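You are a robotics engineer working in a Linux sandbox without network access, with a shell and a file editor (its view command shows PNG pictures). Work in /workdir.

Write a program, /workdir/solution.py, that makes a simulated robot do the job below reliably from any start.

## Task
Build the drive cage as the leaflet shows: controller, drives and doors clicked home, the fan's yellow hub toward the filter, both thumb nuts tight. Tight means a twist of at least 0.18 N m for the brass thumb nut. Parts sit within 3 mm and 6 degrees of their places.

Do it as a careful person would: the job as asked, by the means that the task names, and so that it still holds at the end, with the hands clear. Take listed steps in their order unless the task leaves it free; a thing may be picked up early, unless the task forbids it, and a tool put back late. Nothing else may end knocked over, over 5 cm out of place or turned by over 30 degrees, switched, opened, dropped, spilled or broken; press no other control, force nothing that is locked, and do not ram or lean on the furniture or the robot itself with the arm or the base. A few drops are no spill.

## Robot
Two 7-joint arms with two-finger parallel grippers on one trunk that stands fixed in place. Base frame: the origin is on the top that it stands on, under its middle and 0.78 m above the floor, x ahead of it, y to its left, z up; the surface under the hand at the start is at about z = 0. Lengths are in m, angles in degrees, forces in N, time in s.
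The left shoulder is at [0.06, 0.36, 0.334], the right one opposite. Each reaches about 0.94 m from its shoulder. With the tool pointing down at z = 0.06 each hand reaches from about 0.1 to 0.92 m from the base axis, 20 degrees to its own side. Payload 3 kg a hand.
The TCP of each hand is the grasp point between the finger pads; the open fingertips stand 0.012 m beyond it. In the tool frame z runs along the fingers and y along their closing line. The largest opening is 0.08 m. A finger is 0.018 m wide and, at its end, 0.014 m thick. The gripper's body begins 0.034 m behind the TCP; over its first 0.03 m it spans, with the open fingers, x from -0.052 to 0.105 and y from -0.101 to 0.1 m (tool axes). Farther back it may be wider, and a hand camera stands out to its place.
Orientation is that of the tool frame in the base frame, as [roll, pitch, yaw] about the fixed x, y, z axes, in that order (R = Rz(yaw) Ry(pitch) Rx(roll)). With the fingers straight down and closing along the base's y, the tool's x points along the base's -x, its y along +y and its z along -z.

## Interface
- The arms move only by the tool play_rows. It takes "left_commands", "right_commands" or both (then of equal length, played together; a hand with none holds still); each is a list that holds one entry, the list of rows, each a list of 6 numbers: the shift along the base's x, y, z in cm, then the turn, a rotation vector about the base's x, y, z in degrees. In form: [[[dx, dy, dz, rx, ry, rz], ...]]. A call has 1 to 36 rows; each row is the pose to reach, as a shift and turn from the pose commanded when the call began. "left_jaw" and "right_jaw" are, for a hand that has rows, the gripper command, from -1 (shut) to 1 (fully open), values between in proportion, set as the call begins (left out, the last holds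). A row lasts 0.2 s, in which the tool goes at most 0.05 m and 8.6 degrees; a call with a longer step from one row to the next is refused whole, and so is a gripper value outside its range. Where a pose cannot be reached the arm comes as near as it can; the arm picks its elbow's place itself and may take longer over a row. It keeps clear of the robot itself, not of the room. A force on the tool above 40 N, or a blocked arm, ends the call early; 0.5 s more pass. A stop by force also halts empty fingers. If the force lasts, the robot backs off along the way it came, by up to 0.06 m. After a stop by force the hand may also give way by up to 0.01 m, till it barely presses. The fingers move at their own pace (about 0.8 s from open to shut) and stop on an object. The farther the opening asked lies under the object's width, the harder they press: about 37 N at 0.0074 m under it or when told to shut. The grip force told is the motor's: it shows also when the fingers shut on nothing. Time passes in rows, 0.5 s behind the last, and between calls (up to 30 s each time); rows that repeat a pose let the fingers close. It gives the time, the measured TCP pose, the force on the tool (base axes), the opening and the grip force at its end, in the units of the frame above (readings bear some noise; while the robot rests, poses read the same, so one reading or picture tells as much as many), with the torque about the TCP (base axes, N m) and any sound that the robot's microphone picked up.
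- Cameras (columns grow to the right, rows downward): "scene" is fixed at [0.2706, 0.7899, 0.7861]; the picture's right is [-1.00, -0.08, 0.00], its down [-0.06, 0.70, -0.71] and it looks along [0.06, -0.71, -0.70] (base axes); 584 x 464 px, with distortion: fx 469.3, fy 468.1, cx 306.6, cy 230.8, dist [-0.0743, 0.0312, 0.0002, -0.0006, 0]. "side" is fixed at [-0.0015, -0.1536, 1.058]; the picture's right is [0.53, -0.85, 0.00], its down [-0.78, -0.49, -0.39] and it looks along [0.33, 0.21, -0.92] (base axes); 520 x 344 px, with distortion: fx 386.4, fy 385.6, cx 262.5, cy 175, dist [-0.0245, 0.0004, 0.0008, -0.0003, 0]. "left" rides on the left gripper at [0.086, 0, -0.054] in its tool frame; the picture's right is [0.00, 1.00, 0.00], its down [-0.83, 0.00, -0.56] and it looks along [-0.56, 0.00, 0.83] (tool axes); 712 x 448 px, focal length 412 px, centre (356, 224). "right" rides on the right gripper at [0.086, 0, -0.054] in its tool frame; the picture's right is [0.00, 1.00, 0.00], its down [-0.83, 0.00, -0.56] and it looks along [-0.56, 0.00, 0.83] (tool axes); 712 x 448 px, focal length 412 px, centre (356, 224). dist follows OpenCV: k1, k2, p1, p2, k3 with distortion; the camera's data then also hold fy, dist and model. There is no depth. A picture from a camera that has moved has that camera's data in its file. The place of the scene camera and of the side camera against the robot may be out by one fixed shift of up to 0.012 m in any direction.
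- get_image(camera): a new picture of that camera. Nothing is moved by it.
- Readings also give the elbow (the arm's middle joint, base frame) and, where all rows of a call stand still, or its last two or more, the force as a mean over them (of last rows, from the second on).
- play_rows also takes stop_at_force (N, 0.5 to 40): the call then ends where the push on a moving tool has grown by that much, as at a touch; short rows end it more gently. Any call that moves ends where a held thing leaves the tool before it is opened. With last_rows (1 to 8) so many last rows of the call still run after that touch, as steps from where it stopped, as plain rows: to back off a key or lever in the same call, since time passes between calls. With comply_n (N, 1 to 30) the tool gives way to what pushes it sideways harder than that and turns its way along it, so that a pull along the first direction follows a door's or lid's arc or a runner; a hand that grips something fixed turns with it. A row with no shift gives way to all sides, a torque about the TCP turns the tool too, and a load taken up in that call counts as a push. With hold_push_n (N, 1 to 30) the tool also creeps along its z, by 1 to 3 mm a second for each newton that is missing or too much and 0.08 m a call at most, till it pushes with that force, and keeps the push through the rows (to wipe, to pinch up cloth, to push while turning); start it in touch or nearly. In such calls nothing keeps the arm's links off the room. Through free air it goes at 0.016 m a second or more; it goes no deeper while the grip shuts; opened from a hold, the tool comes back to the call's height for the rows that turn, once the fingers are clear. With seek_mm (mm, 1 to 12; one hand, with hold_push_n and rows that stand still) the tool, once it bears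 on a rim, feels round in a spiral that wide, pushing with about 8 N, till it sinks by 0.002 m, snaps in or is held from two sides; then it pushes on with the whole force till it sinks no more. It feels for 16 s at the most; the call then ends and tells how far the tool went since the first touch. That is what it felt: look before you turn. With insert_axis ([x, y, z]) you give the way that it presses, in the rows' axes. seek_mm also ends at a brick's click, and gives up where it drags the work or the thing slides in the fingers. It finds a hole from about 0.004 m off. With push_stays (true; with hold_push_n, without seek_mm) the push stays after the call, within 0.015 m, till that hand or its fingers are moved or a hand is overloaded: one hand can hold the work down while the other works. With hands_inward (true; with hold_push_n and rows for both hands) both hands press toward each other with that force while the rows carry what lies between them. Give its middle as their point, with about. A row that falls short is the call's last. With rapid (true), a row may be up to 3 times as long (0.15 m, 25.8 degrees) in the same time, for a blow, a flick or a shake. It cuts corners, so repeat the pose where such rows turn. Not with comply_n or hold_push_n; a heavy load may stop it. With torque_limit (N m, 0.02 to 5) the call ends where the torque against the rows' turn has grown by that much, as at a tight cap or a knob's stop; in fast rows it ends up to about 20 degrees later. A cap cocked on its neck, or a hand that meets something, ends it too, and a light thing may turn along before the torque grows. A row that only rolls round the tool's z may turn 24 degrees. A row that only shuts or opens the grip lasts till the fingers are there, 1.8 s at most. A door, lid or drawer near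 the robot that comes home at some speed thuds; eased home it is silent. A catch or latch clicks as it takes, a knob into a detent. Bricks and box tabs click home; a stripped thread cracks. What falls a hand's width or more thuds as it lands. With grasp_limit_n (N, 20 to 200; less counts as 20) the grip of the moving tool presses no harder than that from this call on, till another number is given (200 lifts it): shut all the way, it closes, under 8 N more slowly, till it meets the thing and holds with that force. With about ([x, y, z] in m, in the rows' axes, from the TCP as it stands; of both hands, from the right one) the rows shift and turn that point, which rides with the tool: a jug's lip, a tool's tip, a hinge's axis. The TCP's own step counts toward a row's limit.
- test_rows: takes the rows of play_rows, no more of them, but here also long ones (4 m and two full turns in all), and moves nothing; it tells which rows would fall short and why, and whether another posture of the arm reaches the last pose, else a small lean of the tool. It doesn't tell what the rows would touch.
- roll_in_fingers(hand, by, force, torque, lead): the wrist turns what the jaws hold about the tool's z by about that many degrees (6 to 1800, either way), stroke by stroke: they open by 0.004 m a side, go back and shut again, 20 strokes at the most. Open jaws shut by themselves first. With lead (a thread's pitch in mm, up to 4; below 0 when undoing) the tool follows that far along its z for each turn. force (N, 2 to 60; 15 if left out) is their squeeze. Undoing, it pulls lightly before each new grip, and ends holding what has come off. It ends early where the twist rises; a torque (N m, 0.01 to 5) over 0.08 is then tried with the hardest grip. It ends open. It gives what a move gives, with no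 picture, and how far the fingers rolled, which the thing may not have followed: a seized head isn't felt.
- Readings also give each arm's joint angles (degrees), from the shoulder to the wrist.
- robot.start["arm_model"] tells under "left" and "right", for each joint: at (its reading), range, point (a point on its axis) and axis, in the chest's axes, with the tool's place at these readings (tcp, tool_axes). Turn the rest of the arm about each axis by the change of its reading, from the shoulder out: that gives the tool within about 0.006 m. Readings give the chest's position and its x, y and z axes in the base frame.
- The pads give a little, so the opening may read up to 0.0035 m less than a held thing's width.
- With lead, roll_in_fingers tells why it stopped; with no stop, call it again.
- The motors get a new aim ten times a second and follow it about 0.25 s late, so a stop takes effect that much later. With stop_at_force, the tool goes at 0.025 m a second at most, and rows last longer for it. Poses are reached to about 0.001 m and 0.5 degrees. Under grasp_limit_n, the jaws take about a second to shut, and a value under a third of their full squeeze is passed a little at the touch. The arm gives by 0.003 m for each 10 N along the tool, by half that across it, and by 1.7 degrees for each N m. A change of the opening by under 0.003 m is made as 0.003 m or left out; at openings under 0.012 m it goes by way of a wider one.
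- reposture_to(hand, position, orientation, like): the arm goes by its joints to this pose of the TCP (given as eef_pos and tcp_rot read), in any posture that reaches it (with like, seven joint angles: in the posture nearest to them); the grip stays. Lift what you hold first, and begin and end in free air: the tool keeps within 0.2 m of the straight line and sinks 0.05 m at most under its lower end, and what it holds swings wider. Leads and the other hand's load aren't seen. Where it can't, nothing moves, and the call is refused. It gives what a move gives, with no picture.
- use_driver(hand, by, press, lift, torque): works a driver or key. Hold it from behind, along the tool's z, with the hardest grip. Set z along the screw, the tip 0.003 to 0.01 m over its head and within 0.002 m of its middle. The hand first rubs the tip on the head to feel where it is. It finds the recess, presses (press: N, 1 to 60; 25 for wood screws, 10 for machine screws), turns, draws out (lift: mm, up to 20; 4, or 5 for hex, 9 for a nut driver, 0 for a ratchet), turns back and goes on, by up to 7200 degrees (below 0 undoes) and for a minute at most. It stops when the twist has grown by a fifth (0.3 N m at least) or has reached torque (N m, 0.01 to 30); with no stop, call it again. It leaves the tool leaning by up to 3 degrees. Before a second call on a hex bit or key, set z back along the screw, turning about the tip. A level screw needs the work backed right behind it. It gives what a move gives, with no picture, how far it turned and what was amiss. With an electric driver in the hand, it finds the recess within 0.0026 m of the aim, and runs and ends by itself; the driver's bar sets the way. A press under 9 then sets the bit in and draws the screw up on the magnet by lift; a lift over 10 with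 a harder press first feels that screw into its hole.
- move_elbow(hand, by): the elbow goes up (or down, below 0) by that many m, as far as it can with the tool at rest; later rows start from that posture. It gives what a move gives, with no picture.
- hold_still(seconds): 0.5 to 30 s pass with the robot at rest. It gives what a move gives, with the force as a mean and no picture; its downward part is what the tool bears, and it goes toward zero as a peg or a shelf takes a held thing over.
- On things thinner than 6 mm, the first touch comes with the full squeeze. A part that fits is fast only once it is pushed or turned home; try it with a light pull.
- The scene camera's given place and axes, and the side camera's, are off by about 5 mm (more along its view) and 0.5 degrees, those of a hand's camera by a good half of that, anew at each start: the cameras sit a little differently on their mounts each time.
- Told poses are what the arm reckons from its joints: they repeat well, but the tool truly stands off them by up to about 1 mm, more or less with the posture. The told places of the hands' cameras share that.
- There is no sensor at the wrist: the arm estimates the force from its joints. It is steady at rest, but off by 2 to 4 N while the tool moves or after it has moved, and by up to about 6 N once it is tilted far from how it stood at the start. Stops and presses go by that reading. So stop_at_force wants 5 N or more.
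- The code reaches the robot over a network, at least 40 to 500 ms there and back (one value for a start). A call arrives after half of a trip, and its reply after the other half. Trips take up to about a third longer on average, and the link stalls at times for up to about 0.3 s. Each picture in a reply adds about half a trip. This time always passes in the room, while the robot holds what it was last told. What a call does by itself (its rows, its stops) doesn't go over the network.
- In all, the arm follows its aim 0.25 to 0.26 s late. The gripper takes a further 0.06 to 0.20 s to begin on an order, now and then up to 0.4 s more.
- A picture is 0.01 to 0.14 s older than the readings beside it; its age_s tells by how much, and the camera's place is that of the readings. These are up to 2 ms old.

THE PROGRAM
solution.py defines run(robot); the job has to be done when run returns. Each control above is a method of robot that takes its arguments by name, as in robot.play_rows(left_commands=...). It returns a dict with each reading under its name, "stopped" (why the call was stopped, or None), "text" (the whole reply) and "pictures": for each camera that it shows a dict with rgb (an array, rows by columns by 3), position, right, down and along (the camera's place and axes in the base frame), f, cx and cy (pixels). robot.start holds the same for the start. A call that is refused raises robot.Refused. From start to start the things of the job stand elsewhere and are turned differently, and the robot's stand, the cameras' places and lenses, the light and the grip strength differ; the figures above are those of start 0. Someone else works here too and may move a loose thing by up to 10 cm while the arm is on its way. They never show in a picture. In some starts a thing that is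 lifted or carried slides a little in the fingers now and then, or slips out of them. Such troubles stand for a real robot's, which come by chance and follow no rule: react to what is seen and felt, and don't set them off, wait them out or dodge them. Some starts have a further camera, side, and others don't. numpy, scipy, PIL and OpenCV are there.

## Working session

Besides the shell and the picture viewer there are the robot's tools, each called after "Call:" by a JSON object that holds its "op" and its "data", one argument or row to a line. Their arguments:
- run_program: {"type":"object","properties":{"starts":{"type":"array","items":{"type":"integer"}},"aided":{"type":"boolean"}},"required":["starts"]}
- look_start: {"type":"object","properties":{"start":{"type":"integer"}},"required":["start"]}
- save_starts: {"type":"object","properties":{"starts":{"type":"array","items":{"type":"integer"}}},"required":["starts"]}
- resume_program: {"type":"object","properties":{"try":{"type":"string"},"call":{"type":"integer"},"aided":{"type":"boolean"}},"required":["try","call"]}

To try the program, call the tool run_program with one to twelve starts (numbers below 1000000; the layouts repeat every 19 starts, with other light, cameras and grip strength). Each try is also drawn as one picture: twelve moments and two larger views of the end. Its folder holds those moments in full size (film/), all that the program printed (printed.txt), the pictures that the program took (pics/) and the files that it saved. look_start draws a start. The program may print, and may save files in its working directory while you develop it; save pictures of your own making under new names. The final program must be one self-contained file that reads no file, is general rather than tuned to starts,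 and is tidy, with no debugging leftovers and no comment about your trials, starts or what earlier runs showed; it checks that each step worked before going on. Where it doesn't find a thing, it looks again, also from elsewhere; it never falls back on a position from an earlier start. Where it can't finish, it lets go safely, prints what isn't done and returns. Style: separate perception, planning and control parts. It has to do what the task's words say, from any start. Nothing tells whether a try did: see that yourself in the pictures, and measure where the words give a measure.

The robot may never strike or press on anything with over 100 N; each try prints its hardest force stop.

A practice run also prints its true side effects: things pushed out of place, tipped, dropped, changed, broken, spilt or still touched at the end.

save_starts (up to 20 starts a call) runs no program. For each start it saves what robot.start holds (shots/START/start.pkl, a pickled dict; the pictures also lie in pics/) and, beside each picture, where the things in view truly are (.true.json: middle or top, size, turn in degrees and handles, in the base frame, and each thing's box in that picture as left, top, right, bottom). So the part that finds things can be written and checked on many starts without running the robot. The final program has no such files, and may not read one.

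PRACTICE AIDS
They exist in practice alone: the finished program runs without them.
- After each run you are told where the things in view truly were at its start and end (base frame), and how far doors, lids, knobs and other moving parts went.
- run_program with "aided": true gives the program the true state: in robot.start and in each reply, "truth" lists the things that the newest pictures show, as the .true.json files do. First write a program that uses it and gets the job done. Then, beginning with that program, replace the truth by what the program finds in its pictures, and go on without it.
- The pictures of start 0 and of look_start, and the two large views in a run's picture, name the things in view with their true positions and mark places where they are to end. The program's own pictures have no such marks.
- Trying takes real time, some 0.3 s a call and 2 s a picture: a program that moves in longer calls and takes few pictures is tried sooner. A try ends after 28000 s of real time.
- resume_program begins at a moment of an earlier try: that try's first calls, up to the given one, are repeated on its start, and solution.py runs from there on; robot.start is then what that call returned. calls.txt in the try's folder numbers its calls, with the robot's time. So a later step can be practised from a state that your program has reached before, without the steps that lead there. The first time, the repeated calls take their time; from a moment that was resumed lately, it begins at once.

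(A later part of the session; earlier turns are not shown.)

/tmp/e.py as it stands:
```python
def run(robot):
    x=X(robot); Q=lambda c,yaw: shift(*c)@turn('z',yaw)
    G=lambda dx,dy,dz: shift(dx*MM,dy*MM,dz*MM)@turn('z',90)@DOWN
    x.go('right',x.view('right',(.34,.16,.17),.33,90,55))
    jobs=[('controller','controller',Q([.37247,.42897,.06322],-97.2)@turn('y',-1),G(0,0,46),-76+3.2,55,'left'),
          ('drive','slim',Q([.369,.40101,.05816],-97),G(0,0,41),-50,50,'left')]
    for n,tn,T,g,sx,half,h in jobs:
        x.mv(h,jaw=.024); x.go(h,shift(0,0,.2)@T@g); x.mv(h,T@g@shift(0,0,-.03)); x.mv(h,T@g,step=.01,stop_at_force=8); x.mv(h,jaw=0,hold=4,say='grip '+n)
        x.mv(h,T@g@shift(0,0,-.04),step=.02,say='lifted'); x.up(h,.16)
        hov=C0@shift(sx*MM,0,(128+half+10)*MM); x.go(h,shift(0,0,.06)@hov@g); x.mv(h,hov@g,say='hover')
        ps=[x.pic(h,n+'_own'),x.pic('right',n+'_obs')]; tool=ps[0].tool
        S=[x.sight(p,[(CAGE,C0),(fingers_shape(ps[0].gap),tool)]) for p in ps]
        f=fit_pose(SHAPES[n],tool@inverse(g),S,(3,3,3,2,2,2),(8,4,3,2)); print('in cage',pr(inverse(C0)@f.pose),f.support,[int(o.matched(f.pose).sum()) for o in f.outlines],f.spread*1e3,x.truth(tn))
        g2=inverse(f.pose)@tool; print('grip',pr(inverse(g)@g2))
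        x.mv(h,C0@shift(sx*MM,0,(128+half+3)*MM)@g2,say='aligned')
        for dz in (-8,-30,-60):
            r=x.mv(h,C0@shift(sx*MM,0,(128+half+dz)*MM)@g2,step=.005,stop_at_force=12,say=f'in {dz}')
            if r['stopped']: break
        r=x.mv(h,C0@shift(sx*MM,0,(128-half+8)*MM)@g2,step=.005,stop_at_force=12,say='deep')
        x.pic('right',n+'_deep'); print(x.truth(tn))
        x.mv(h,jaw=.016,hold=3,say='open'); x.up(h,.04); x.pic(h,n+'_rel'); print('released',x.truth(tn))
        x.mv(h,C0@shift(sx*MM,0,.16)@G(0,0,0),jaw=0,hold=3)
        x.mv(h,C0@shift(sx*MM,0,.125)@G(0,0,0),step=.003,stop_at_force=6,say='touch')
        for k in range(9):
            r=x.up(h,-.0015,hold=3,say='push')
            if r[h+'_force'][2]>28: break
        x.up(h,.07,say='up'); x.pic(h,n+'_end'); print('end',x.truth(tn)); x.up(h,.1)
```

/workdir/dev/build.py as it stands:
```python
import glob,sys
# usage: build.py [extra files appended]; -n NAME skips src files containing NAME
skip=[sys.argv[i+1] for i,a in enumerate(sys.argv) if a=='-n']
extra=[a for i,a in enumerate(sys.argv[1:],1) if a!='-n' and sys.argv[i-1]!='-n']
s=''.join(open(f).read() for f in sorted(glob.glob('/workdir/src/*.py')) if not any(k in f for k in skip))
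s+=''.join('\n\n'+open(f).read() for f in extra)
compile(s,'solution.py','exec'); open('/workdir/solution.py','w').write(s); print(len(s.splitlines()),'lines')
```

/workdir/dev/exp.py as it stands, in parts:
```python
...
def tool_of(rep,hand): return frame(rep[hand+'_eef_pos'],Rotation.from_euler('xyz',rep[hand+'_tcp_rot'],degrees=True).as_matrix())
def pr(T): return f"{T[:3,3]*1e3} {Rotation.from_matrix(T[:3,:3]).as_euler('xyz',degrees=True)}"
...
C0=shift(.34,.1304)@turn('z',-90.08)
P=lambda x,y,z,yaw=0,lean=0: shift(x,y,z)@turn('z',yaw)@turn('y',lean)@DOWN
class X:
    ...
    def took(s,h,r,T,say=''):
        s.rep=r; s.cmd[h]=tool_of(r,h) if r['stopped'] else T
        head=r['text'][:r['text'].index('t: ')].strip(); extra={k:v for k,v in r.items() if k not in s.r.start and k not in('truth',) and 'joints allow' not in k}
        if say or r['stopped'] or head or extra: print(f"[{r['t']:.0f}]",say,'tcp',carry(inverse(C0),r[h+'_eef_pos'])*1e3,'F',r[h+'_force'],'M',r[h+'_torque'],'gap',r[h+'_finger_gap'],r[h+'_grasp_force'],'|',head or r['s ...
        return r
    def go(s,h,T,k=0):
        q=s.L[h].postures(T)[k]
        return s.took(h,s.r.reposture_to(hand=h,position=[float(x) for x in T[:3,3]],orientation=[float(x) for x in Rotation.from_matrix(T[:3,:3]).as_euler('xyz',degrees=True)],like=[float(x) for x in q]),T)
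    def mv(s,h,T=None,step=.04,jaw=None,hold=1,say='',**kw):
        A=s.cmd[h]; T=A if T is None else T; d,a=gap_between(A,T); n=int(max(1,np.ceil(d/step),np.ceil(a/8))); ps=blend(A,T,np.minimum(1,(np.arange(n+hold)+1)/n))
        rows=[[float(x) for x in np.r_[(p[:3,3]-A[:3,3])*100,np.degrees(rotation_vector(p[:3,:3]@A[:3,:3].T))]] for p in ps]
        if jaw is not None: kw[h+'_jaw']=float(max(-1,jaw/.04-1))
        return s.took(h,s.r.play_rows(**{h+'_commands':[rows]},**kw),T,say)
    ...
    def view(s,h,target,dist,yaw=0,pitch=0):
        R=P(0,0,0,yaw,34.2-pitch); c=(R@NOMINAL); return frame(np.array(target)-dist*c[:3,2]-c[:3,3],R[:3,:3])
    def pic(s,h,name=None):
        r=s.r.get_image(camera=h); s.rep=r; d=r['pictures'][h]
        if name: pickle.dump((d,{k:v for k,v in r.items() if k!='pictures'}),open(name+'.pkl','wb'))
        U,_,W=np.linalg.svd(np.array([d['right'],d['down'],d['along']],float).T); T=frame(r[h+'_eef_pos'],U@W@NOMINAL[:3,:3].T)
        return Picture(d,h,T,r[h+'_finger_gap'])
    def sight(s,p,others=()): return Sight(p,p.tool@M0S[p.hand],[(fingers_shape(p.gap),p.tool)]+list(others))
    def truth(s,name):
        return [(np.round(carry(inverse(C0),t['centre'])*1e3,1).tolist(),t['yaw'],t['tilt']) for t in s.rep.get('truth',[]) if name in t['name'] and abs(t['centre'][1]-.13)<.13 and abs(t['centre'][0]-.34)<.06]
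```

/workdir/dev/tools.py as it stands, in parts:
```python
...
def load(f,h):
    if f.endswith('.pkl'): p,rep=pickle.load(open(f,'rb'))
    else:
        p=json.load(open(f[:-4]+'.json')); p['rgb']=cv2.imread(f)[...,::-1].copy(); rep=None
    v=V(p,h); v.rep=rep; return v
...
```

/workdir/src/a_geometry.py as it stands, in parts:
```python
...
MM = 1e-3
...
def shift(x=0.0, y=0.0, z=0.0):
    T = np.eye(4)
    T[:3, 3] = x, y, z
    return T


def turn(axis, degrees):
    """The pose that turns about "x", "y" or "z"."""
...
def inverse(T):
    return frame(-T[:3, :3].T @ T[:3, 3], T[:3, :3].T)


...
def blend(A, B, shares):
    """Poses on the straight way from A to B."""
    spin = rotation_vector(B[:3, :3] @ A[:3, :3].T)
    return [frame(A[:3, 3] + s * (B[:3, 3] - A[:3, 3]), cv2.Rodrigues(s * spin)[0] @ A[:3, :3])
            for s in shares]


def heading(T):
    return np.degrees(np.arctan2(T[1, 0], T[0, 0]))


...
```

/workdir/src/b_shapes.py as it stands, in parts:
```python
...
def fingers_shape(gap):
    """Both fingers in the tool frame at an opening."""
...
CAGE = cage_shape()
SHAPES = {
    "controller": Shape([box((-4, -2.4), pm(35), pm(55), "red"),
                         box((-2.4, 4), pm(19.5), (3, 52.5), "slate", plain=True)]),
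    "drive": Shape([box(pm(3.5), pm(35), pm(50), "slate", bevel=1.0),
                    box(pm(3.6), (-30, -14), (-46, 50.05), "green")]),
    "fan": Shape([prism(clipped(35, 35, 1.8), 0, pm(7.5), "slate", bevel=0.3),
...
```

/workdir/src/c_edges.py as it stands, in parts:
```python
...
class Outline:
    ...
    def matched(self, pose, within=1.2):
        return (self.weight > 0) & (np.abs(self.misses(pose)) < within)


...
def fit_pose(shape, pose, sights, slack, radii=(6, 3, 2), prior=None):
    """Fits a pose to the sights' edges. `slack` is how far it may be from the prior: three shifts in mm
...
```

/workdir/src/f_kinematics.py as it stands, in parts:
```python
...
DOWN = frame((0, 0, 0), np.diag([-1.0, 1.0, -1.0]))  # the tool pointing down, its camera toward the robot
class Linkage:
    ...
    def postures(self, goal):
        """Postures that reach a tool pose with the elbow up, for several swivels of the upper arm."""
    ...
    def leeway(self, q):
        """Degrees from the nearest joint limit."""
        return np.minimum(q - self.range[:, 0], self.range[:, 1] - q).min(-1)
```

Call:
{"op": "run_program", "data": {
  "starts": [0],
  "aided": true
}}

```text
start 0: the program crashed; ended at 18 s after 11 calls; force stops 0; side effects: cage controller is still touched; picture: runs/008_start0/film.png
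truly, at the start (base frame, m): cage fan middle [0.305, -0.248, 0.043], turned -73.0 degrees; dust filter middle [0.377, 0.466, 0.072], turned -97.0 degrees; lock bar middle [0.463, -0.129, 0.019], turned -96.0 degrees; slim drive middle [0.358, 0.312, 0.058], turned -97.0 degrees; slim drive middle [0.362, 0.341, 0.058], turned -97.0 degrees; slim drive middle [0.365, 0.371, 0.058], turned -97.0 degrees; slim drive middle [0.369, 0.401, 0.058], turned -97.0 degrees; bay door middle [0.512, 0.17, 0.011], turned -63.0 degrees; bay door middle [0.229, 0.133, 0.011], turned 138.0 degrees; bay door middle [0.232, -0.307, 0.011], turned 63.0 degrees; bay door middle [0.466, 0.066, 0.011], turned -8.0 degrees; brass thumb nut middle [0.179, 0.045, 0.007], turned -82.0 degrees; brass thumb nut middle [0.532, -0.161, 0.007], turned -49.0 degrees; controller board middle [0.373, 0.43, 0.063], turned -97.0 degrees; drive cage leaflet middle [0.695, 0.067, 0.133], turned -89.0 degrees; lock bar rest middle [0.443, -0.127, 0.008], turned -96.0 degrees
truly, at the end (base frame, m): cage fan middle [0.305, -0.248, 0.043], turned -73.0 degrees; dust filter middle [0.377, 0.466, 0.072], turned -97.0 degrees; lock bar middle [0.463, -0.129, 0.019], turned -96.0 degrees; slim drive middle [0.358, 0.312, 0.058], turned -97.0 degrees; slim drive middle [0.362, 0.341, 0.058], turned -97.0 degrees; slim drive middle [0.365, 0.371, 0.058], turned -97.0 degrees; slim drive middle [0.369, 0.401, 0.058], turned -97.0 degrees; bay door middle [0.512, 0.17, 0.011], turned -63.0 degrees; bay door middle [0.229, 0.133, 0.011], turned 138.0 degrees; bay door middle [0.232, -0.307, 0.011], turned 63.0 degrees; bay door middle [0.466, 0.066, 0.011], turned -8.0 degrees; brass thumb nut middle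 [0.179, 0.045, 0.007], turned -82.0 degrees; brass thumb nut middle [0.532, -0.161, 0.007], turned -49.0 degrees; controller board middle [0.34, 0.204, 0.182], turned -90.0 degrees; drive cage frame middle [0.34, 0.13, 0.083], turned -90.0 degrees; drive rest middle [0.368, 0.389, 0.014], turned -97.0 degrees
[4]  tcp [-79.68 203.29 341.9 ] F [0.5, 0.4, -0.2] M [-0.07, 0.02, 0.0] gap 0.0238 0.1 |  {'left_mean force': [0.49, 0.38, -0.19], 'right_mean force': [-0.94, 0.37, 1.68]}
[10]  tcp [-299.34   31.88  119.7 ] F [0.5, -0.8, 2.5] M [0.03, 0.2, 0.13] gap 0.0238 0.0 | stopped in row 3 (left hand): the force on the tool changed by as much as was asked; the commanded pose now lies on the row's line, as far along as the tool got {'stopped in row 3 (left hand)': "the force on the tool changed by as much as was asked; the commanded pose now lies on the row's line, as far along as the tool got"}
[12] grip controller tcp [-299.34   31.78  119.7 ] F [-0.2, -0.9, 1.9] M [0.0, 0.22, 0.14] gap 0.007 36.9 |  {'left_mean force': [-0.03, -0.91, 2.14], 'right_mean force': [-1.23, 0.59, 1.93]}
[13] lifted tcp [-300.45   32.58  148.9 ] F [-0.8, -0.6, -1.6] M [-0.04, -0.11, -0.09] gap 0.007 37.1 |  
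[18] hover tcp [-72.5  -0.6 239.2] F [-0.4, 0.0, 1.2] M [-0.06, 0.0, 0.05] gap 0.007 37.5 |  
Traceback (most recent call last):
  File "solution.py", line 583, in run
    ps=[x.pic(h,n+'_own'),x.pic('right',n+'_obs')]; tool=ps[0].tool
        ~~~~~^^^^^^^^^^^^
  File "solution.py", line 566, in pic
    U,_,W=np.linalg.svd(np.array([d['right'],d['down'],d['along']],float).T); T=frame(r[h+'_eef_pos'],U@W@NOMINAL[:3,:3].T)
                                                                                      ~^^^^^^^^^^^^^^
KeyError: 'left_eef_pos'
```

```bash
cd /workdir && python3 - <<'EOF'
s=open('dev/exp.py').read()
s=s.replace("r=s.r.get_image(camera=h); s.rep=r; d=r['pictures'][h]","r=s.r.get_image(camera=h); d=r['pictures'][h]; r=s.rep=dict(s.rep,truth=r.get('truth',[]))")
s=s.replace("and 'joints allow' not in k}","and 'joints allow' not in k and 'mean force' not in k and 'stopped in' not in k}").replace("head or r['stopped'] or ''","(head or r['stopped'] or '').replace('; the commanded pose now lies on the row\\'s line, as far along as the tool got','').replace('the force on the tool changed by as much as was asked','FORCE')")
s=s.replace("s.cmd[h]=tool_of(r,h) if r['stopped'] else T","s.cmd[h]=T\n        if r['stopped']:\n            A=s.prev; d=T[:3,3]-A[:3,3]; k=float(np.clip((np.array(r[h+'_eef_pos'])-A[:3,3])@d/max(d@d,1e-9),0,1)); s.cmd[h]=blend(A,T,[k])[0]")
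s=s.replace("        if jaw is not None: kw","        s.prev=A\n        if jaw is not None: kw")
open('dev/exp.py','w').write(s)
EOF
sed -i 's/jaw=.024/jaw=.016/' /tmp/e.py; python3 dev/build.py dev/exp.py /tmp/e.py
```

```text
602 lines
```

Call:
{"op": "run_program", "data": {
  "starts": [0],
  "aided": true
}}

```text
start 0: the program ran to its end; ended at 90 s after 67 calls; force stops 0; side effects: none; picture: runs/009_start0/film.png
truly, at the start (base frame, m): cage fan middle [0.305, -0.248, 0.043], turned -73.0 degrees; dust filter middle [0.377, 0.466, 0.072], turned -97.0 degrees; lock bar middle [0.463, -0.129, 0.019], turned -96.0 degrees; slim drive middle [0.358, 0.312, 0.058], turned -97.0 degrees; slim drive middle [0.362, 0.341, 0.058], turned -97.0 degrees; slim drive middle [0.365, 0.371, 0.058], turned -97.0 degrees; slim drive middle [0.369, 0.401, 0.058], turned -97.0 degrees; bay door middle [0.512, 0.17, 0.011], turned -63.0 degrees; bay door middle [0.229, 0.133, 0.011], turned 138.0 degrees; bay door middle [0.232, -0.307, 0.011], turned 63.0 degrees; bay door middle [0.466, 0.066, 0.011], turned -8.0 degrees; brass thumb nut middle [0.179, 0.045, 0.007], turned -82.0 degrees; brass thumb nut middle [0.532, -0.161, 0.007], turned -49.0 degrees; controller board middle [0.373, 0.43, 0.063], turned -97.0 degrees; drive cage leaflet middle [0.695, 0.067, 0.133], turned -89.0 degrees; lock bar rest middle [0.443, -0.127, 0.008], turned -96.0 degrees
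truly, at the end (base frame, m): cage fan middle [0.305, -0.248, 0.043], turned -73.0 degrees; dust filter middle [0.377, 0.466, 0.072], turned -97.0 degrees; lock bar middle [0.463, -0.129, 0.019], turned -96.0 degrees; slim drive middle [0.358, 0.312, 0.058], turned -97.0 degrees; slim drive middle [0.362, 0.341, 0.058], turned -97.0 degrees; slim drive middle [0.365, 0.371, 0.058], turned -97.0 degrees; slim drive middle [0.34, 0.18, 0.07], turned -90.0 degrees; bay door middle [0.512, 0.17, 0.011], turned -63.0 degrees; bay door middle [0.229, 0.133, 0.011], turned 138.0 degrees; bay door middle [0.232, -0.307, 0.011], turned 63.0 degrees; bay door middle [0.466, 0.066, 0.011], turned -8.0 degrees; brass thumb nut middle [0.179, 0.045, 0.007], turned -82.0 degrees; brass thumb nut middle [0.532, -0.161, 0.007], turned -49.0 degrees; controller board middle [0.34, 0.203, 0.075], turned -90.0 degrees; drive cage frame middle [0.34, 0.13, 0.083], turned -90.0 degrees; drive rest middle [0.368, 0.389, 0.014], turned -97.0 degrees
 0.07] gap 0.0 25.9 |  
[45] up tcp [-73.1   0.1 201.2] F [1.5, -0.5, -0.8] M [0.19, 0.11, -0.08] gap 0.0 26.4 |  
end [([-72.6, -0.1, 75.0], -90.0, 0)]
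[53]  tcp [-271.24   28.62  101.6 ] F [0.0, -0.8, -0.8] M [0.2, -0.07, -0.14] gap 0.016 0.0 | stopped in row 4 (left hand): FORCE 
[55] grip drive tcp [-271.24   28.62  101.6 ] F [0.1, -0.9, -1.4] M [0.2, -0.06, -0.14] gap 0.0066 37.1 |  
[56] lifted tcp [-271.24   28.12  139.  ] F [0.6, 1.0, -3.4] M [-0.12, -0.02, -0.15] gap 0.0066 36.8 |  
[61] hover tcp [-50.6   -0.57 229.2 ] F [1.9, 0.0, 0.0] M [-0.05, 0.21, 0.05] gap 0.0066 36.9 |  
in cage [-50.39  -0.24 186.08] [ 0.3  -0.34 -0.25] 0.6683168316831684 [66, 204] [0.13 0.2  0.12 3.09 2.61 3.68] [([-50.6, -0.1, 186.0], -90.0, 0)]
grip [ 0.11 -0.06 -2.13] [-0.51  0.4   0.09]
[62] aligned tcp [-50.4   -0.47 223.5 ] F [0.1, -0.5, -0.2] M [0.03, 0.02, 0.05] gap 0.0066 36.5 |  
[64] in -8 tcp [-49.6   -0.17 212.8 ] F [1.3, -1.1, -1.2] M [0.0, 0.13, 0.04] gap 0.0066 37.5 |  
[65] in -30 tcp [-49.7    0.03 191.1 ] F [0.4, 0.5, 1.5] M [-0.11, -0.01, 0.06] gap 0.0066 37.0 |  
[67] in -60 tcp [-49.5    0.13 160.7 ] F [2.1, -0.2, 0.6] M [-0.08, 0.11, 0.04] gap 0.0066 36.6 |  
[70] deep tcp [-49.8    0.23 129.1 ] F [-0.6, -0.1, 1.1] M [0.1, -0.16, 0.02] gap 0.0066 37.1 |  
[([-49.6, -0.1, 85.0], -90.0, 0)]
[71] open tcp [-47.3    0.33 128.9 ] F [-1.2, -8.3, -0.3] M [0.03, -0.07, 0.01] gap 0.0156 0.1 |  
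released [([-49.6, -0.1, 71.0], -90.0, 0)]
[76] touch tcp [-50.     0.93 133.8 ] F [1.5, 1.6, 1.6] M [-0.12, 0.09, 0.0] gap 0.0 28.9 | stopped in row 11 (left hand): FORCE 
[78] push tcp [-49.5    0.73 133.6 ] F [2.2, 1.6, 6.1] M [-0.19, 0.16, -0.07] gap 0.0 28.6 |  
[79] push tcp [-49.5    1.13 133.6 ] F [1.4, 1.1, 8.2] M [-0.08, 0.28, 0.07] gap 0.0 28.3 |  
[81] push tcp [-49.7    1.13 133.5 ] F [1.4, 1.2, 10.8] M [-0.09, 0.26, 0.04] gap 0.0 28.4 |  
[82] push tcp [-49.6    0.73 132.4 ] F [-1.1, 1.4, 13.8] M [-0.05, 0.1, 0.12] gap 0.0 28.3 |  {'heard': 'snap'}
[83] push tcp [-49.5    0.73 132.4 ] F [-1.5, 4.3, 16.3] M [-0.01, 0.11, 0.09] gap 0.0 28.5 |  
[85] push tcp [-49.5    0.83 132.4 ] F [-3.0, 2.3, 21.7] M [-0.02, 0.16, 0.13] gap 0.0 28.7 |  
[86] push tcp [-49.5    0.93 132.4 ] F [-3.9, 2.8, 24.4] M [-0.01, 0.18, 0.12] gap 0.0 29.1 |  
[88] push tcp [-49.4    0.93 132.4 ] F [-5.6, 3.9, 30.3] M [0.0, 0.21, 0.12] gap 0.0 28.6 |  
[89] up tcp [-50.6   -0.27 190.8 ] F [0.8, 1.2, -0.6] M [-0.05, 0.19, -0.13] gap 0.0 29.4 |  
end [([-49.6, -0.1, 70.0], -90.0, 0)]
```

```bash
cd /workdir && head -c 3500 $(ls -d runs/* | tail -1)/printed.txt
```

```text
[12] grip controller tcp [-299.74   31.98  109.2 ] F [1.1, 1.7, 1.8] M [0.25, 0.19, 0.16] gap 0.0074 36.6 |  
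[13] lifted tcp [-299.75   32.38  149.1 ] F [0.1, -1.2, -1.4] M [-0.01, 0.04, 0.06] gap 0.0074 36.9 |  
[18] hover tcp [-73.4  -0.3 239.2] F [-0.5, 0.1, 2.2] M [-0.03, 0.01, 0.06] gap 0.0074 37.1 |  
in cage [-73.75   0.06 192.82] [ 0.08  0.19 -0.11] 0.6077170418006431 [50, 139] [0.17 0.19 0.3  1.56 4.35 6.88] [([-73.6, -0.1, 193.0], -90.0, 0)]
grip [ 0.3  -0.19 -0.38] [0.09 0.23 0.09]
[19] aligned tcp [-72.1  -0.3 232.5] F [-0.4, 0.6, 1.3] M [0.12, -0.04, -0.03] gap 0.0074 37.1 |  
[20] in -8 tcp [-72.2  -0.3 221.5] F [0.5, 1.4, -1.6] M [-0.13, 0.03, 0.02] gap 0.0074 37.4 |  
[22] in -30 tcp [-72.8  -0.4 199.2] F [2.9, -0.2, -0.4] M [0.04, 0.3, 0.08] gap 0.0074 37.0 |  
[24] in -60 tcp [-72.6  -0.1 169.3] F [1.5, 0.9, 0.3] M [-0.09, 0.15, 0.12] gap 0.0074 36.7 |  
[26] deep tcp [-72.4  -0.1 127.5] F [1.7, 0.0, -0.3] M [-0.06, 0.18, 0.07] gap 0.0074 36.4 |  
[([-72.6, -0.1, 81.0], -90.0, 0)]
[28] open tcp [-72.4  -0.1 127.3] F [1.8, -0.1, 0.2] M [-0.05, 0.19, 0.07] gap 0.0164 0.0 |  
released [([-72.6, -0.1, 76.0], -90.0, 0)]
[33] touch tcp [-72.3   0.3 143.7] F [-0.5, -0.4, 0.9] M [0.05, -0.19, 0.0] gap 0.0 25.8 | stopped in row 8 (left hand): FORCE 
[34] push tcp [-72.5   0.8 143.5] F [-0.7, -0.9, 5.3] M [0.19, -0.06, 0.09] gap 0.0 25.8 |  
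[36] push tcp [-72.1   0.6 143.5] F [-0.6, -0.8, 7.7] M [0.15, -0.02, 0.04] gap 0.0 26.1 |  
[37] push tcp [-72.4   0.8 143.3] F [-3.6, -1.5, 11.3] M [0.09, 0.04, -0.01] gap 0.0 26.0 |  
[38] push tcp [-72.4   0.8 143.2] F [-3.0, -1.0, 16.2] M [0.12, 0.03, 0.01] gap 0.0 26.0 |  
[40] push tcp [-72.4   0.6 142.1] F [-4.2, -0.8, 17.1] M [0.2, 0.01, 0.07] gap 0.0 26.3 |  {'heard': 'snap'}
[41] push tcp [-72.4   0.6 142.1] F [-5.4, 0.0, 22.3] M [0.23, 0.03, 0.07] gap 0.0 26.1 |  
[42] push tcp [-72.4   0.7 142. ] F [-6.5, 0.2, 25.2] M [0.24, 0.06, 0.07] gap 0.0 26.5 |  
[44] push tcp [-72.3   0.8 142. ] F [-8.6, 1.3, 31.0] M [0.26, 0.08, 0.07] gap 0.0 25.9 |  
[45] up tcp [-73.1   0.1 201.2] F [1.5, -0.5, -0.8] M [0.19, 0.11, -0.08] gap 0.0 26.4 |  
end [([-72.6, -0.1, 75.0], -90.0, 0)]
[53]  tcp [-271.24   28.62  101.6 ] F [0.0, -0.8, -0.8] M [0.2, -0.07, -0.14] gap 0.016 0.0 | stopped in row 4 (left hand): FORCE 
[55] grip drive tcp [-271.24   28.62  101.6 ] F [0.1, -0.9, -1.4] M [0.2, -0.06, -0.14] gap 0.0066 37.1 |  
[56] lifted tcp [-271.24   28.12  139.  ] F [0.6, 1.0, -3.4] M [-0.12, -0.02, -0.15] gap 0.0066 36.8 |  
[61] hover tcp [-50.6   -0.57 229.2 ] F [1.9, 0.0, 0.0] M [-0.05, 0.21, 0.05] gap 0.0066 36.9 |  
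in cage [-50.39  -0.24 186.08] [ 0.3  -0.34 -0.25] 0.6683168316831684 [66, 204] [0.13 0.2  0.12 3.09 2.61 3.68] [([-50.6, -0.1, 186.0], -90.0, 0)]
grip [ 0.11 -0.06 -2.13] [-0.51  0.4   0.09]
[62] aligned tcp [-50.4   -0.47 223.5 ] F [0.1, -0.5, -0.2] M [0.03, 0.02, 0.05] gap 0.0066 36.5 |  
[64] in -8 tcp [-49.6   -0.17 212.8 ] F [1.3, -1.1, -1.2] M [0.0, 0.13, 0.04] gap 0.0066 37.5 |  
[65] in -30 tcp [-49.7    0.03 191.1 ] F [0.4, 0.5, 1.5] M [-0.11, -0.01, 0.06] gap 0.0066 37.0 |  
[67] in -60 tcp [-49.5    0.13 160.7 ] F [2.1, -0.2, 0.6] M [-0.08, 0.11, 0.04] gap 0.0066 36.6 |  
[70] deep tcp [-49.8    0.23 129.1 ] F [-0.6, -0.1, 1.1] M [0.1, -0.16, 0.02] gap 0.0066 37.1 |  
[([-49.6, -0.1, 85.0], -90.0, 0)]
[71] open tcp [-47.3    0.33 128.9 ] F [-1.2, -8.3, -0.3] M [0.03, -0.07, 0.01] gap 0.0156 0.1 |  
released [([-49.6, -0.1, 71.0], -90.0, 0)]
[76] touch tcp [-50.     0
```

```bash
cd /workdir
tail -3 runs/009_start0/calls.txt | cut -c1-150
cat > /tmp/e.py <<'EOF'
def run(robot):
    if 'arm_model' not in robot.start: robot.start['arm_model']=pickle.load(open('/workdir/shots/0/start.pkl','rb'))['arm_model']
    x=X(robot); Q=lambda c,yaw: shift(*c)@turn('z',yaw)
    G=lambda dx,dy,dz: shift(dx*MM,dy*MM,dz*MM)@turn('z',90)@DOWN
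    def push(h,at,top,n=8,lim=28):
        x.mv(h,C0@shift(at[0]*MM,at[1]*MM,(top+25)*MM)@G(0,0,0),jaw=0,hold=3)
        x.mv(h,C0@shift(at[0]*MM,at[1]*MM,(top-10)*MM)@G(0,0,0),step=.003,stop_at_force=10,say='touch')
        for k in range(n):
            r=x.up(h,-.002,hold=2,say='push')
            if r[h+'_force'][2]>lim: break
        x.up(h,.07)
    jobs=[('fan','fan',Q([.3046,-.2476,.043],-73),G(0,0,31),52,35,35,'right','left',-90,.03),
          ('filter','filter',Q([.3767,.4669,.072],-97.1),G(0,-17,60),80,64,64,'left','right',90,.02)]
    for n,tn,T,g,sx,half,up,h,o,oy,jaw in jobs:
        x.go(h,shift(0,0,.2)@T@g); x.mv(h,jaw=jaw); x.go(o,x.view(o,(.34,.13-sx*MM,.17),.33+(.0 if n=='fan' else -.02),oy,55))
        x.mv(h,T@g@shift(0,0,-.03)); x.mv(h,T@g,step=.01,stop_at_force=12); x.mv(h,jaw=0,hold=4,say='grip '+n)
        x.mv(h,T@g@shift(0,0,-.04),step=.02,say='lifted'); x.up(h,.16)
        hov=C0@shift(sx*MM,0,(128+half+10)*MM); x.go(h,shift(0,0,.06)@hov@g); x.mv(h,hov@g,say='hover')
        ps=[x.pic(h,n+'_own'),x.pic(o,n+'_obs')]; tool=ps[0].tool
        S=[x.sight(p,[(CAGE,C0),(fingers_shape(ps[0].gap),tool)]) for p in ps]
        f=fit_pose(SHAPES[n],tool@inverse(g),S,(3,3,3,2,2,2),(8,4,3,2)); print('in cage',pr(inverse(C0)@f.pose),f.support,[int(o.matched(f.pose).sum()) for o in f.outlines],f.spread*1e3,x.truth(tn))
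        g2=inverse(f.pose)@tool; print('grip',pr(inverse(g)@g2))
        x.mv(h,C0@shift(sx*MM,0,(128+half+3)*MM)@g2,say='aligned')
        r=x.mv(h,C0@shift(sx*MM,0,(128+half-20)*MM)@g2,step=.005,stop_at_force=12,say='in')
        r=x.mv(h,C0@shift(sx*MM,0,(135-g2[2,3]/MM+(0 if n=='fan' else 6))*MM)@g2,step=.005,stop_at_force=12,say='deep')
        x.pic(o,n+'_deep'); print(x.truth(tn))
        x.mv(h,jaw=jaw-.006,hold=3,say='open'); x.up(h,.05); x.pic(h,n+'_rel'); t=x.truth(tn); print('released',t)
        push(h,(sx,0 if n=='fan' else -17),t[0][0][2]+up+12,lim=20); x.pic(h,n+'_end'); print('end',x.truth(tn)); x.up(h,.1)
        x.go(h,P(.35,.45 if h=='left' else -.35,.33))
    h='right'; x.go(h,x.view(h,(.232,-.307,.01),.2,-30,10)); ps=[x.pic(h,'d0')]
    best=max((fit_pose(SHAPES['door'],Q([.232,-.307,.011],63+a)@turn('y',t),[x.sight(p) for p in ps],(3,3,.3,.3,.3,3)) for a in (0,90,180,270) for t in (90,-90)),key=lambda f:f.count)
    print('door',pr(best.pose),best.count,best.support,best.pose[:3,:3])
EOF
python3 dev/build.py dev/exp.py /tmp/e.py
```

```text
65 88.7 s play_rows
66 88.7 s get_image
67 90.1 s play_rows
607 lines
```

Call:
{"op": "resume_program", "data": {
  "try": "009_start0",
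  "call": 67,
  "aided": true
}}

```text
start 0: the program crashed; ended at 138 s after 32 calls; force stops 0; side effects: none; picture: runs/010_start0/film.png
truly, at the start (base frame, m): cage fan middle [0.305, -0.248, 0.043], turned -73.0 degrees; dust filter middle [0.377, 0.466, 0.072], turned -97.0 degrees; lock bar middle [0.463, -0.129, 0.019], turned -96.0 degrees; slim drive middle [0.358, 0.312, 0.058], turned -97.0 degrees; slim drive middle [0.362, 0.341, 0.058], turned -97.0 degrees; slim drive middle [0.365, 0.371, 0.058], turned -97.0 degrees; slim drive middle [0.369, 0.401, 0.058], turned -97.0 degrees; bay door middle [0.512, 0.17, 0.011], turned -63.0 degrees; bay door middle [0.229, 0.133, 0.011], turned 138.0 degrees; bay door middle [0.232, -0.307, 0.011], turned 63.0 degrees; bay door middle [0.466, 0.066, 0.011], turned -8.0 degrees; brass thumb nut middle [0.179, 0.045, 0.007], turned -82.0 degrees; brass thumb nut middle [0.532, -0.161, 0.007], turned -49.0 degrees; controller board middle [0.373, 0.43, 0.063], turned -97.0 degrees; drive cage leaflet middle [0.695, 0.067, 0.133], turned -89.0 degrees; lock bar rest middle [0.443, -0.127, 0.008], turned -96.0 degrees
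truly, at the end (base frame, m): cage fan middle [0.34, 0.078, 0.097], turned -90.0 degrees; dust filter middle [0.377, 0.466, 0.072], turned -97.0 degrees; lock bar middle [0.463, -0.129, 0.019], turned -96.0 degrees; slim drive middle [0.358, 0.312, 0.058], turned -97.0 degrees; slim drive middle [0.362, 0.341, 0.058], turned -97.0 degrees; slim drive middle [0.365, 0.371, 0.058], turned -97.0 degrees; slim drive middle [0.34, 0.18, 0.07], turned -90.0 degrees; bay door middle [0.512, 0.17, 0.011], turned -63.0 degrees; bay door middle [0.229, 0.133, 0.011], turned 138.0 degrees; bay door middle [0.232, -0.307, 0.011], turned 63.0 degrees; bay door middle [0.466, 0.066, 0.011], turned -8.0 degrees; brass thumb nut middle [0.179, 0.045, 0.007], turned -82.0 degrees; brass thumb nut middle [0.532, -0.161, 0.007], turned -49.0 degrees; controller board middle [0.34, 0.203, 0.075], turned -90.0 degrees; drive rest middle [0.368, 0.389, 0.014], turned -97.0 degrees; bay door rest middle [0.282, -0.174, 0.01], turned -73.0 degrees
[104] grip fan tcp [378.05 -34.97  73.8 ] F [-0.5, 1.4, 2.5] M [0.0, -0.13, 0.07] gap 0.0144 37.0 |  
[105] lifted tcp [378.15 -35.17 114.2 ] F [-0.2, 0.3, 0.3] M [-0.16, -0.15, -0.11] gap 0.0144 36.9 |  
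[111] hover tcp [ 52.1    0.47 203.9 ] F [-1.3, 0.7, 1.4] M [0.11, -0.14, -0.15] gap 0.0144 36.8 |  
in cage [ 52.27   0.04 172.92] [-0.09 -0.44  0.08] 0.7285714285714285 [72, 132] [0.15 0.18 0.23 4.5  6.3  3.46] [([52.4, 0.1, 173.0], -90.0, 0)]
grip [-0.38 -0.07  0.02] [-0.37 -0.15  0.09]
[112] aligned tcp [ 52.3    0.27 196.9 ] F [-0.8, 0.8, 2.0] M [0.04, -0.17, -0.04] gap 0.0144 36.9 |  
[114] in tcp [ 52.     0.57 174.1 ] F [-1.8, 0.2, 2.8] M [0.02, -0.04, -0.05] gap 0.0144 36.8 |  
[116] deep tcp [ 51.9    0.47 134.7 ] F [-0.7, -0.2, 2.0] M [0.06, -0.05, -0.04] gap 0.0144 37.4 |  
[([52.4, 1.1, 104.0], -90.0, 0)]
[118] open tcp [ 51.9    0.47 134.8 ] F [-0.6, -0.1, 2.4] M [0.06, -0.04, -0.05] gap 0.0242 0.0 |  
released [([52.4, 1.1, 97.0], -90.0, 0)]
[124] touch tcp [ 51.3    0.27 144.  ] F [-1.9, 0.8, 2.1] M [-0.05, -0.14, -0.01] gap 0.0 26.5 | stopped in row 12 (right hand): FORCE 
[125] push tcp [ 51.1    0.47 144.  ] F [-2.7, -0.1, 6.0] M [-0.08, -0.14, 0.0] gap 0.0 26.1 |  
[126] push tcp [ 51.2    0.47 144.  ] F [-3.8, -0.4, 10.4] M [-0.08, -0.11, 0.0] gap 0.0 26.4 |  
[127] push tcp [ 51.1    0.47 144.  ] F [-4.8, -1.2, 14.9] M [-0.16, -0.12, 0.01] gap 0.0 27.1 |  
[129] push tcp [ 50.9    0.47 144.  ] F [-3.5, -2.1, 19.0] M [-0.2, -0.12, 0.01] gap 0.0 26.1 |  
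[130] push tcp [ 50.6    0.47 144.2 ] F [-4.4, -3.2, 23.3] M [-0.27, -0.1, 0.01] gap 0.0 26.1 |  
end [([52.4, 0.1, 97.0], -90.0, 0)]
Traceback (most recent call last):
  File "solution.py", line 590, in run
    x.go(h,shift(0,0,.2)@T@g); x.mv(h,jaw=jaw); x.go(o,x.view(o,(.34,.13-sx*MM,.17),.33+(.0 if n=='fan' else -.02),oy,55))
                                                ~~~~^^^^^^^^^^^^^^^^^^^^^^^^^^^^^^^^^^^^^^^^^^^^^^^^^^^^^^^^^^^^^^^^^^^^^^
  File "solution.py", line 555, in go
    q=s.L[h].postures(T)[k]
      ~~~~~~~~~~~~~~~~~~^^^
IndexError: index 0 is out of bounds for axis 0 with size 0
```

```bash
cd /workdir && head -c 2500 $(ls -d runs/* | tail -1)/printed.txt
```

```text
[104] grip fan tcp [378.05 -34.97  73.8 ] F [-0.5, 1.4, 2.5] M [0.0, -0.13, 0.07] gap 0.0144 37.0 |  
[105] lifted tcp [378.15 -35.17 114.2 ] F [-0.2, 0.3, 0.3] M [-0.16, -0.15, -0.11] gap 0.0144 36.9 |  
[111] hover tcp [ 52.1    0.47 203.9 ] F [-1.3, 0.7, 1.4] M [0.11, -0.14, -0.15] gap 0.0144 36.8 |  
in cage [ 52.27   0.04 172.92] [-0.09 -0.44  0.08] 0.7285714285714285 [72, 132] [0.15 0.18 0.23 4.5  6.3  3.46] [([52.4, 0.1, 173.0], -90.0, 0)]
grip [-0.38 -0.07  0.02] [-0.37 -0.15  0.09]
[112] aligned tcp [ 52.3    0.27 196.9 ] F [-0.8, 0.8, 2.0] M [0.04, -0.17, -0.04] gap 0.0144 36.9 |  
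[114] in tcp [ 52.     0.57 174.1 ] F [-1.8, 0.2, 2.8] M [0.02, -0.04, -0.05] gap 0.0144 36.8 |  
[116] deep tcp [ 51.9    0.47 134.7 ] F [-0.7, -0.2, 2.0] M [0.06, -0.05, -0.04] gap 0.0144 37.4 |  
[([52.4, 1.1, 104.0], -90.0, 0)]
[118] open tcp [ 51.9    0.47 134.8 ] F [-0.6, -0.1, 2.4] M [0.06, -0.04, -0.05] gap 0.0242 0.0 |  
released [([52.4, 1.1, 97.0], -90.0, 0)]
[124] touch tcp [ 51.3    0.27 144.  ] F [-1.9, 0.8, 2.1] M [-0.05, -0.14, -0.01] gap 0.0 26.5 | stopped in row 12 (right hand): FORCE 
[125] push tcp [ 51.1    0.47 144.  ] F [-2.7, -0.1, 6.0] M [-0.08, -0.14, 0.0] gap 0.0 26.1 |  
[126] push tcp [ 51.2    0.47 144.  ] F [-3.8, -0.4, 10.4] M [-0.08, -0.11, 0.0] gap 0.0 26.4 |  
[127] push tcp [ 51.1    0.47 144.  ] F [-4.8, -1.2, 14.9] M [-0.16, -0.12, 0.01] gap 0.0 27.1 |  
[129] push tcp [ 50.9    0.47 144.  ] F [-3.5, -2.1, 19.0] M [-0.2, -0.12, 0.01] gap 0.0 26.1 |  
[130] push tcp [ 50.6    0.47 144.2 ] F [-4.4, -3.2, 23.3] M [-0.27, -0.1, 0.01] gap 0.0 26.1 |  
end [([52.4, 0.1, 97.0], -90.0, 0)]
Traceback (most recent call last):
  File "solution.py", line 590, in run
    x.go(h,shift(0,0,.2)@T@g); x.mv(h,jaw=jaw); x.go(o,x.view(o,(.34,.13-sx*MM,.17),.33+(.0 if n=='fan' else -.02),oy,55))
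                                                ~~~~^^^^^^^^^^^^^^^^^^^^^^^^^^^^^^^^^^^^^^^^^^^^^^^^^^^^^^^^^^^^^^^^^^^^^^
  File "solution.py", line 555, in go
    q=s.L[h].postures(T)[k]
      ~~~~~~~~~~~~~~~~~~^^^
IndexError: index 0 is out of bounds for axis 0 with size 0
```

```bash
cd /workdir && tail -2 runs/010_start0/calls.txt; cat > /tmp/e.py <<'EOF'
def run(robot):
    if 'arm_model' not in robot.start: robot.start['arm_model']=pickle.load(open('/workdir/shots/0/start.pkl','rb'))['arm_model']
    x=X(robot); Q=lambda c,yaw: shift(*c)@turn('z',yaw)
    G=lambda dx,dy,dz: shift(dx*MM,dy*MM,dz*MM)@turn('z',90)@DOWN
    def push(h,at,top,n=8,lim=28,g=G(0,0,0)):
        x.mv(h,C0@shift(at[0]*MM,at[1]*MM,(top+25)*MM)@g,jaw=0,hold=3)
        x.mv(h,C0@shift(at[0]*MM,at[1]*MM,(top-10)*MM)@g,step=.003,stop_at_force=10,say='touch')
        for k in range(n):
            r=x.up(h,-.002,hold=2,say='push')
            if r[h+'_force'][2]>lim: break
        x.up(h,.07)
    h='left'; T=Q([.3767,.4669,.072],-97.1); g=G(0,-17,60); half=64; sx=80
    x.mv(h,T@g@shift(0,0,-.03)); x.mv(h,T@g,step=.01,stop_at_force=12); x.mv(h,jaw=0,hold=4,say='grip')
    x.mv(h,T@g@shift(0,0,-.04),step=.02); x.up(h,.16)
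    hov=C0@shift(sx*MM,0,(128+half+5)*MM); x.go(h,shift(0,0,.06)@hov@g); x.mv(h,hov@g); x.pic(h,'filter_own'); print(x.truth('filter'))
    r=x.mv(h,C0@shift(sx*MM,0,(128+half-20)*MM)@g,step=.005,stop_at_force=12,say='in')
    r=x.mv(h,C0@shift(sx*MM,0,.146-g[2,3])@g,step=.005,stop_at_force=12,say='deep')
    x.mv(h,jaw=.016,hold=3); x.up(h,.05); x.pic(h); t=x.truth('filter'); print('released',t)
    push(h,(sx,-17),t[0][0][2]+64+12,lim=12); x.pic(h); print('end',x.truth('filter')); x.up(h,.1); x.go(h,P(.35,.45,.33))
    h='right'; x.mv(h,jaw=.044); x.go(h,x.view(h,(.232,-.307,.01),.26,-30,20)); ps=[x.pic(h,'d0')]
    best=max((fit_pose(SHAPES['door'],Q([.232,-.307,.011],63+a)@turn('y',t),[x.sight(p) for p in ps],(3,3,.3,.3,.3,3)) for a in (0,90,180,270) for t in (90,-90)),key=lambda f:f.count)
    D=best.pose; s=np.sign(D[2,0]); print('door',pr(D),best.count,best.support,D[:3,1],D[:3,2])
    def grasp(th,flip,tx,tz): return shift(tx*MM,-.0183,tz*MM)@turn('y',th)@DOWN@turn('z',180*flip)
    g=grasp(75*s,0 if s>0 else 1,5*s,13)
    x.go(h,shift(0,0,.12)@D@g); x.mv(h,D@g@shift(0,0,-.03)); x.mv(h,D@g,step=.006,stop_at_force=12,say='at door'); x.mv(h,jaw=0,hold=4,say='grip'); x.up(h,.1); x.pic(h,'d1')
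    spot=lambda yaw: shift(.37,-.37,.0126+.0012)@turn('z',yaw)@turn('y',-38*s)
    yaw=max(range(0,360,15),key=lambda a:(lambda q: x.L[h].leeway(q[0])-abs(a-(heading(D@turn('z',90))-90+180)%360+180)*0 if len(q) else -99)(x.L[h].postures(spot(a)@g)))
    D=spot(yaw); print('yaw',yaw); x.go(h,shift(0,0,.12)@D@g); x.mv(h,shift(0,0,.01)@D@g); x.mv(h,D@g,step=.003,stop_at_force=12,say='down'); x.mv(h,jaw=.044,hold=3); x.mv(h,D@g@shift(0,0,-.09)); ps=[x.pic(h,'d2')]
    print([t for t in x.rep['truth'] if t['name']=='bay door' and t['centre'][1]<-.3])
    f=fit_pose(SHAPES['door'],D,[x.sight(p) for p in ps],(5,5,.5,3,3,5),(12,6,3,2)); print(pr(inverse(D)@f.pose),f.support,f.count,np.degrees(np.arccos(f.pose[2,2])),f.pose[2,3]); D=f.pose
    g=grasp(0,1 if s>0 else 0,0,12.5)
    x.up(h,.05); x.go(h,shift(0,0,.06)@D@g@shift(0,0,-.05)); x.mv(h,D@g@shift(0,0,-.03)); x.mv(h,D@g,step=.006,stop_at_force=12,say='at door'); x.mv(h,jaw=0,hold=4,say='grip'); x.up(h,.25)
    x.go('left',x.view('left',(.34,.18,.16),.3,-90,55))
    H=lambda z: C0@shift(-.05,0,z*MM)
    x.go(h,H(240)@g); x.mv(h,H(160)@g,say='hover'); ps=[x.pic(h,'d_own'),x.pic('left','d_obs')]; tool=ps[0].tool
    S=[x.sight(p,[(CAGE,C0),(fingers_shape(ps[0].gap),tool)]) for p in ps]
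    f=fit_pose(SHAPES['door'],tool@inverse(g),S,(3,3,3,5,5,3),(8,4,3,2)); print('in cage',pr(inverse(C0)@f.pose),f.support,[int(o.matched(f.pose).sum()) for o in f.outlines],f.spread*1e3,x.truth('bay door'))
    g2=inverse(f.pose)@tool; x.mv(h,H(146)@g2)
    x.mv(h,H(130)@g2,step=.003,stop_at_force=10,say='touch')
    for k in range(8):
        r=x.up(h,-.002,hold=2,say='push')
        if r[h+'_force'][2]>25: break
    x.pic('left','d_in'); print(x.truth('bay door')); x.up(h,.006); x.mv(h,jaw=.04,hold=3); x.up(h,.08); x.pic(h,'d_end'); print(x.truth('bay door'))
EOF
python3 dev/build.py dev/exp.py /tmp/e.py
```

```text
98 137.0 s reposture_to
99 138.4 s play_rows
618 lines
```

Call:
{"op": "resume_program", "data": {
  "try": "010_start0",
  "call": 99,
  "aided": true
}}

```text
start 0: the program crashed; ended at 174 s after 23 calls; force stops 0; side effects: none; picture: runs/011_start0/film.png
truly, at the start (base frame, m): cage fan middle [0.305, -0.248, 0.043], turned -73.0 degrees; dust filter middle [0.377, 0.466, 0.072], turned -97.0 degrees; lock bar middle [0.463, -0.129, 0.019], turned -96.0 degrees; slim drive middle [0.358, 0.312, 0.058], turned -97.0 degrees; slim drive middle [0.362, 0.341, 0.058], turned -97.0 degrees; slim drive middle [0.365, 0.371, 0.058], turned -97.0 degrees; slim drive middle [0.369, 0.401, 0.058], turned -97.0 degrees; bay door middle [0.512, 0.17, 0.011], turned -63.0 degrees; bay door middle [0.229, 0.133, 0.011], turned 138.0 degrees; bay door middle [0.232, -0.307, 0.011], turned 63.0 degrees; bay door middle [0.466, 0.066, 0.011], turned -8.0 degrees; brass thumb nut middle [0.179, 0.045, 0.007], turned -82.0 degrees; brass thumb nut middle [0.532, -0.161, 0.007], turned -49.0 degrees; controller board middle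 [0.373, 0.43, 0.063], turned -97.0 degrees; drive cage leaflet middle [0.695, 0.067, 0.133], turned -89.0 degrees; lock bar rest middle [0.443, -0.127, 0.008], turned -96.0 degrees
truly, at the end (base frame, m): cage fan middle [0.34, 0.078, 0.097], turned -90.0 degrees; dust filter middle [0.341, 0.05, 0.084], turned -90.0 degrees; lock bar middle [0.463, -0.129, 0.019], turned -96.0 degrees; slim drive middle [0.358, 0.312, 0.058], turned -97.0 degrees; slim drive middle [0.362, 0.341, 0.058], turned -97.0 degrees; slim drive middle [0.365, 0.371, 0.058], turned -97.0 degrees; slim drive middle [0.34, 0.18, 0.07], turned -90.0 degrees; bay door middle [0.512, 0.17, 0.011], turned -63.0 degrees; bay door middle [0.229, 0.133, 0.011], turned 138.0 degrees; bay door middle [0.232, -0.307, 0.011], turned 63.0 degrees; brass thumb nut middle [0.179, 0.045, 0.007], turned -82.0 degrees; brass thumb nut middle [0.532, -0.161, 0.007], turned -49.0 degrees; controller board middle [0.34, 0.203, 0.075], turned -90.0 degrees; drive rest middle [0.368, 0.389, 0.014], turned -97.0 degrees; bay door rest middle [0.282, -0.174, 0.01], turned -73.0 degrees; lock bar rest middle [0.443, -0.127, 0.008], turned -96.0 degrees
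[144] grip tcp [-338.93   19.03  132.6 ] F [-1.6, -2.3, 2.6] M [0.28, -0.18, 0.12] gap 0.0043 36.7 |  
[([80.4, 1.1, 196.0], -90.0, 0)]
[152] in tcp [ 80.22 -17.19 249.7 ] F [-0.2, -1.6, -1.2] M [0.26, -0.02, 0.07] gap 0.0043 37.8 | stopped in row 4 (left hand): FORCE 
[157] deep tcp [ 80.42 -16.79 145.6 ] F [0.4, 0.3, -1.1] M [-0.09, 0.01, -0.03] gap 0.0043 37.6 |  
released [([80.4, 1.1, 84.0], -90.0, 0)]
[164] touch tcp [ 80.52 -16.79 160.2 ] F [-0.8, 0.6, 1.9] M [0.03, -0.05, -0.03] gap 0.0 26.6 | stopped in row 10 (left hand): FORCE 
[165] push tcp [ 80.72 -16.69 160.1 ] F [-1.6, 1.3, 6.1] M [0.07, -0.05, -0.03] gap 0.0 27.0 |  
[166] push tcp [ 80.62 -16.69 160.  ] F [-2.8, 0.7, 10.7] M [0.07, -0.02, -0.02] gap 0.0 27.4 |  
[168] push tcp [ 80.72 -16.69 159.9 ] F [-4.4, 2.0, 16.2] M [0.1, -0.01, -0.01] gap 0.0 27.0 |  
end [([80.4, 1.1, 84.0], -90.0, 0)]
Traceback (most recent call last):
  File "solution.py", line 595, in run
    h='right'; x.mv(h,jaw=.044); x.go(h,x.view(h,(.232,-.307,.01),.26,-30,20)); ps=[x.pic(h,'d0')]
                                 ~~~~^^^^^^^^^^^^^^^^^^^^^^^^^^^^^^^^^^^^^^^^^
  File "solution.py", line 555, in go
    q=s.L[h].postures(T)[k]
      ~~~~~~~~~~~~~~~~~~^^^
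IndexError: index 0 is out of bounds for axis 0 with size 0
```

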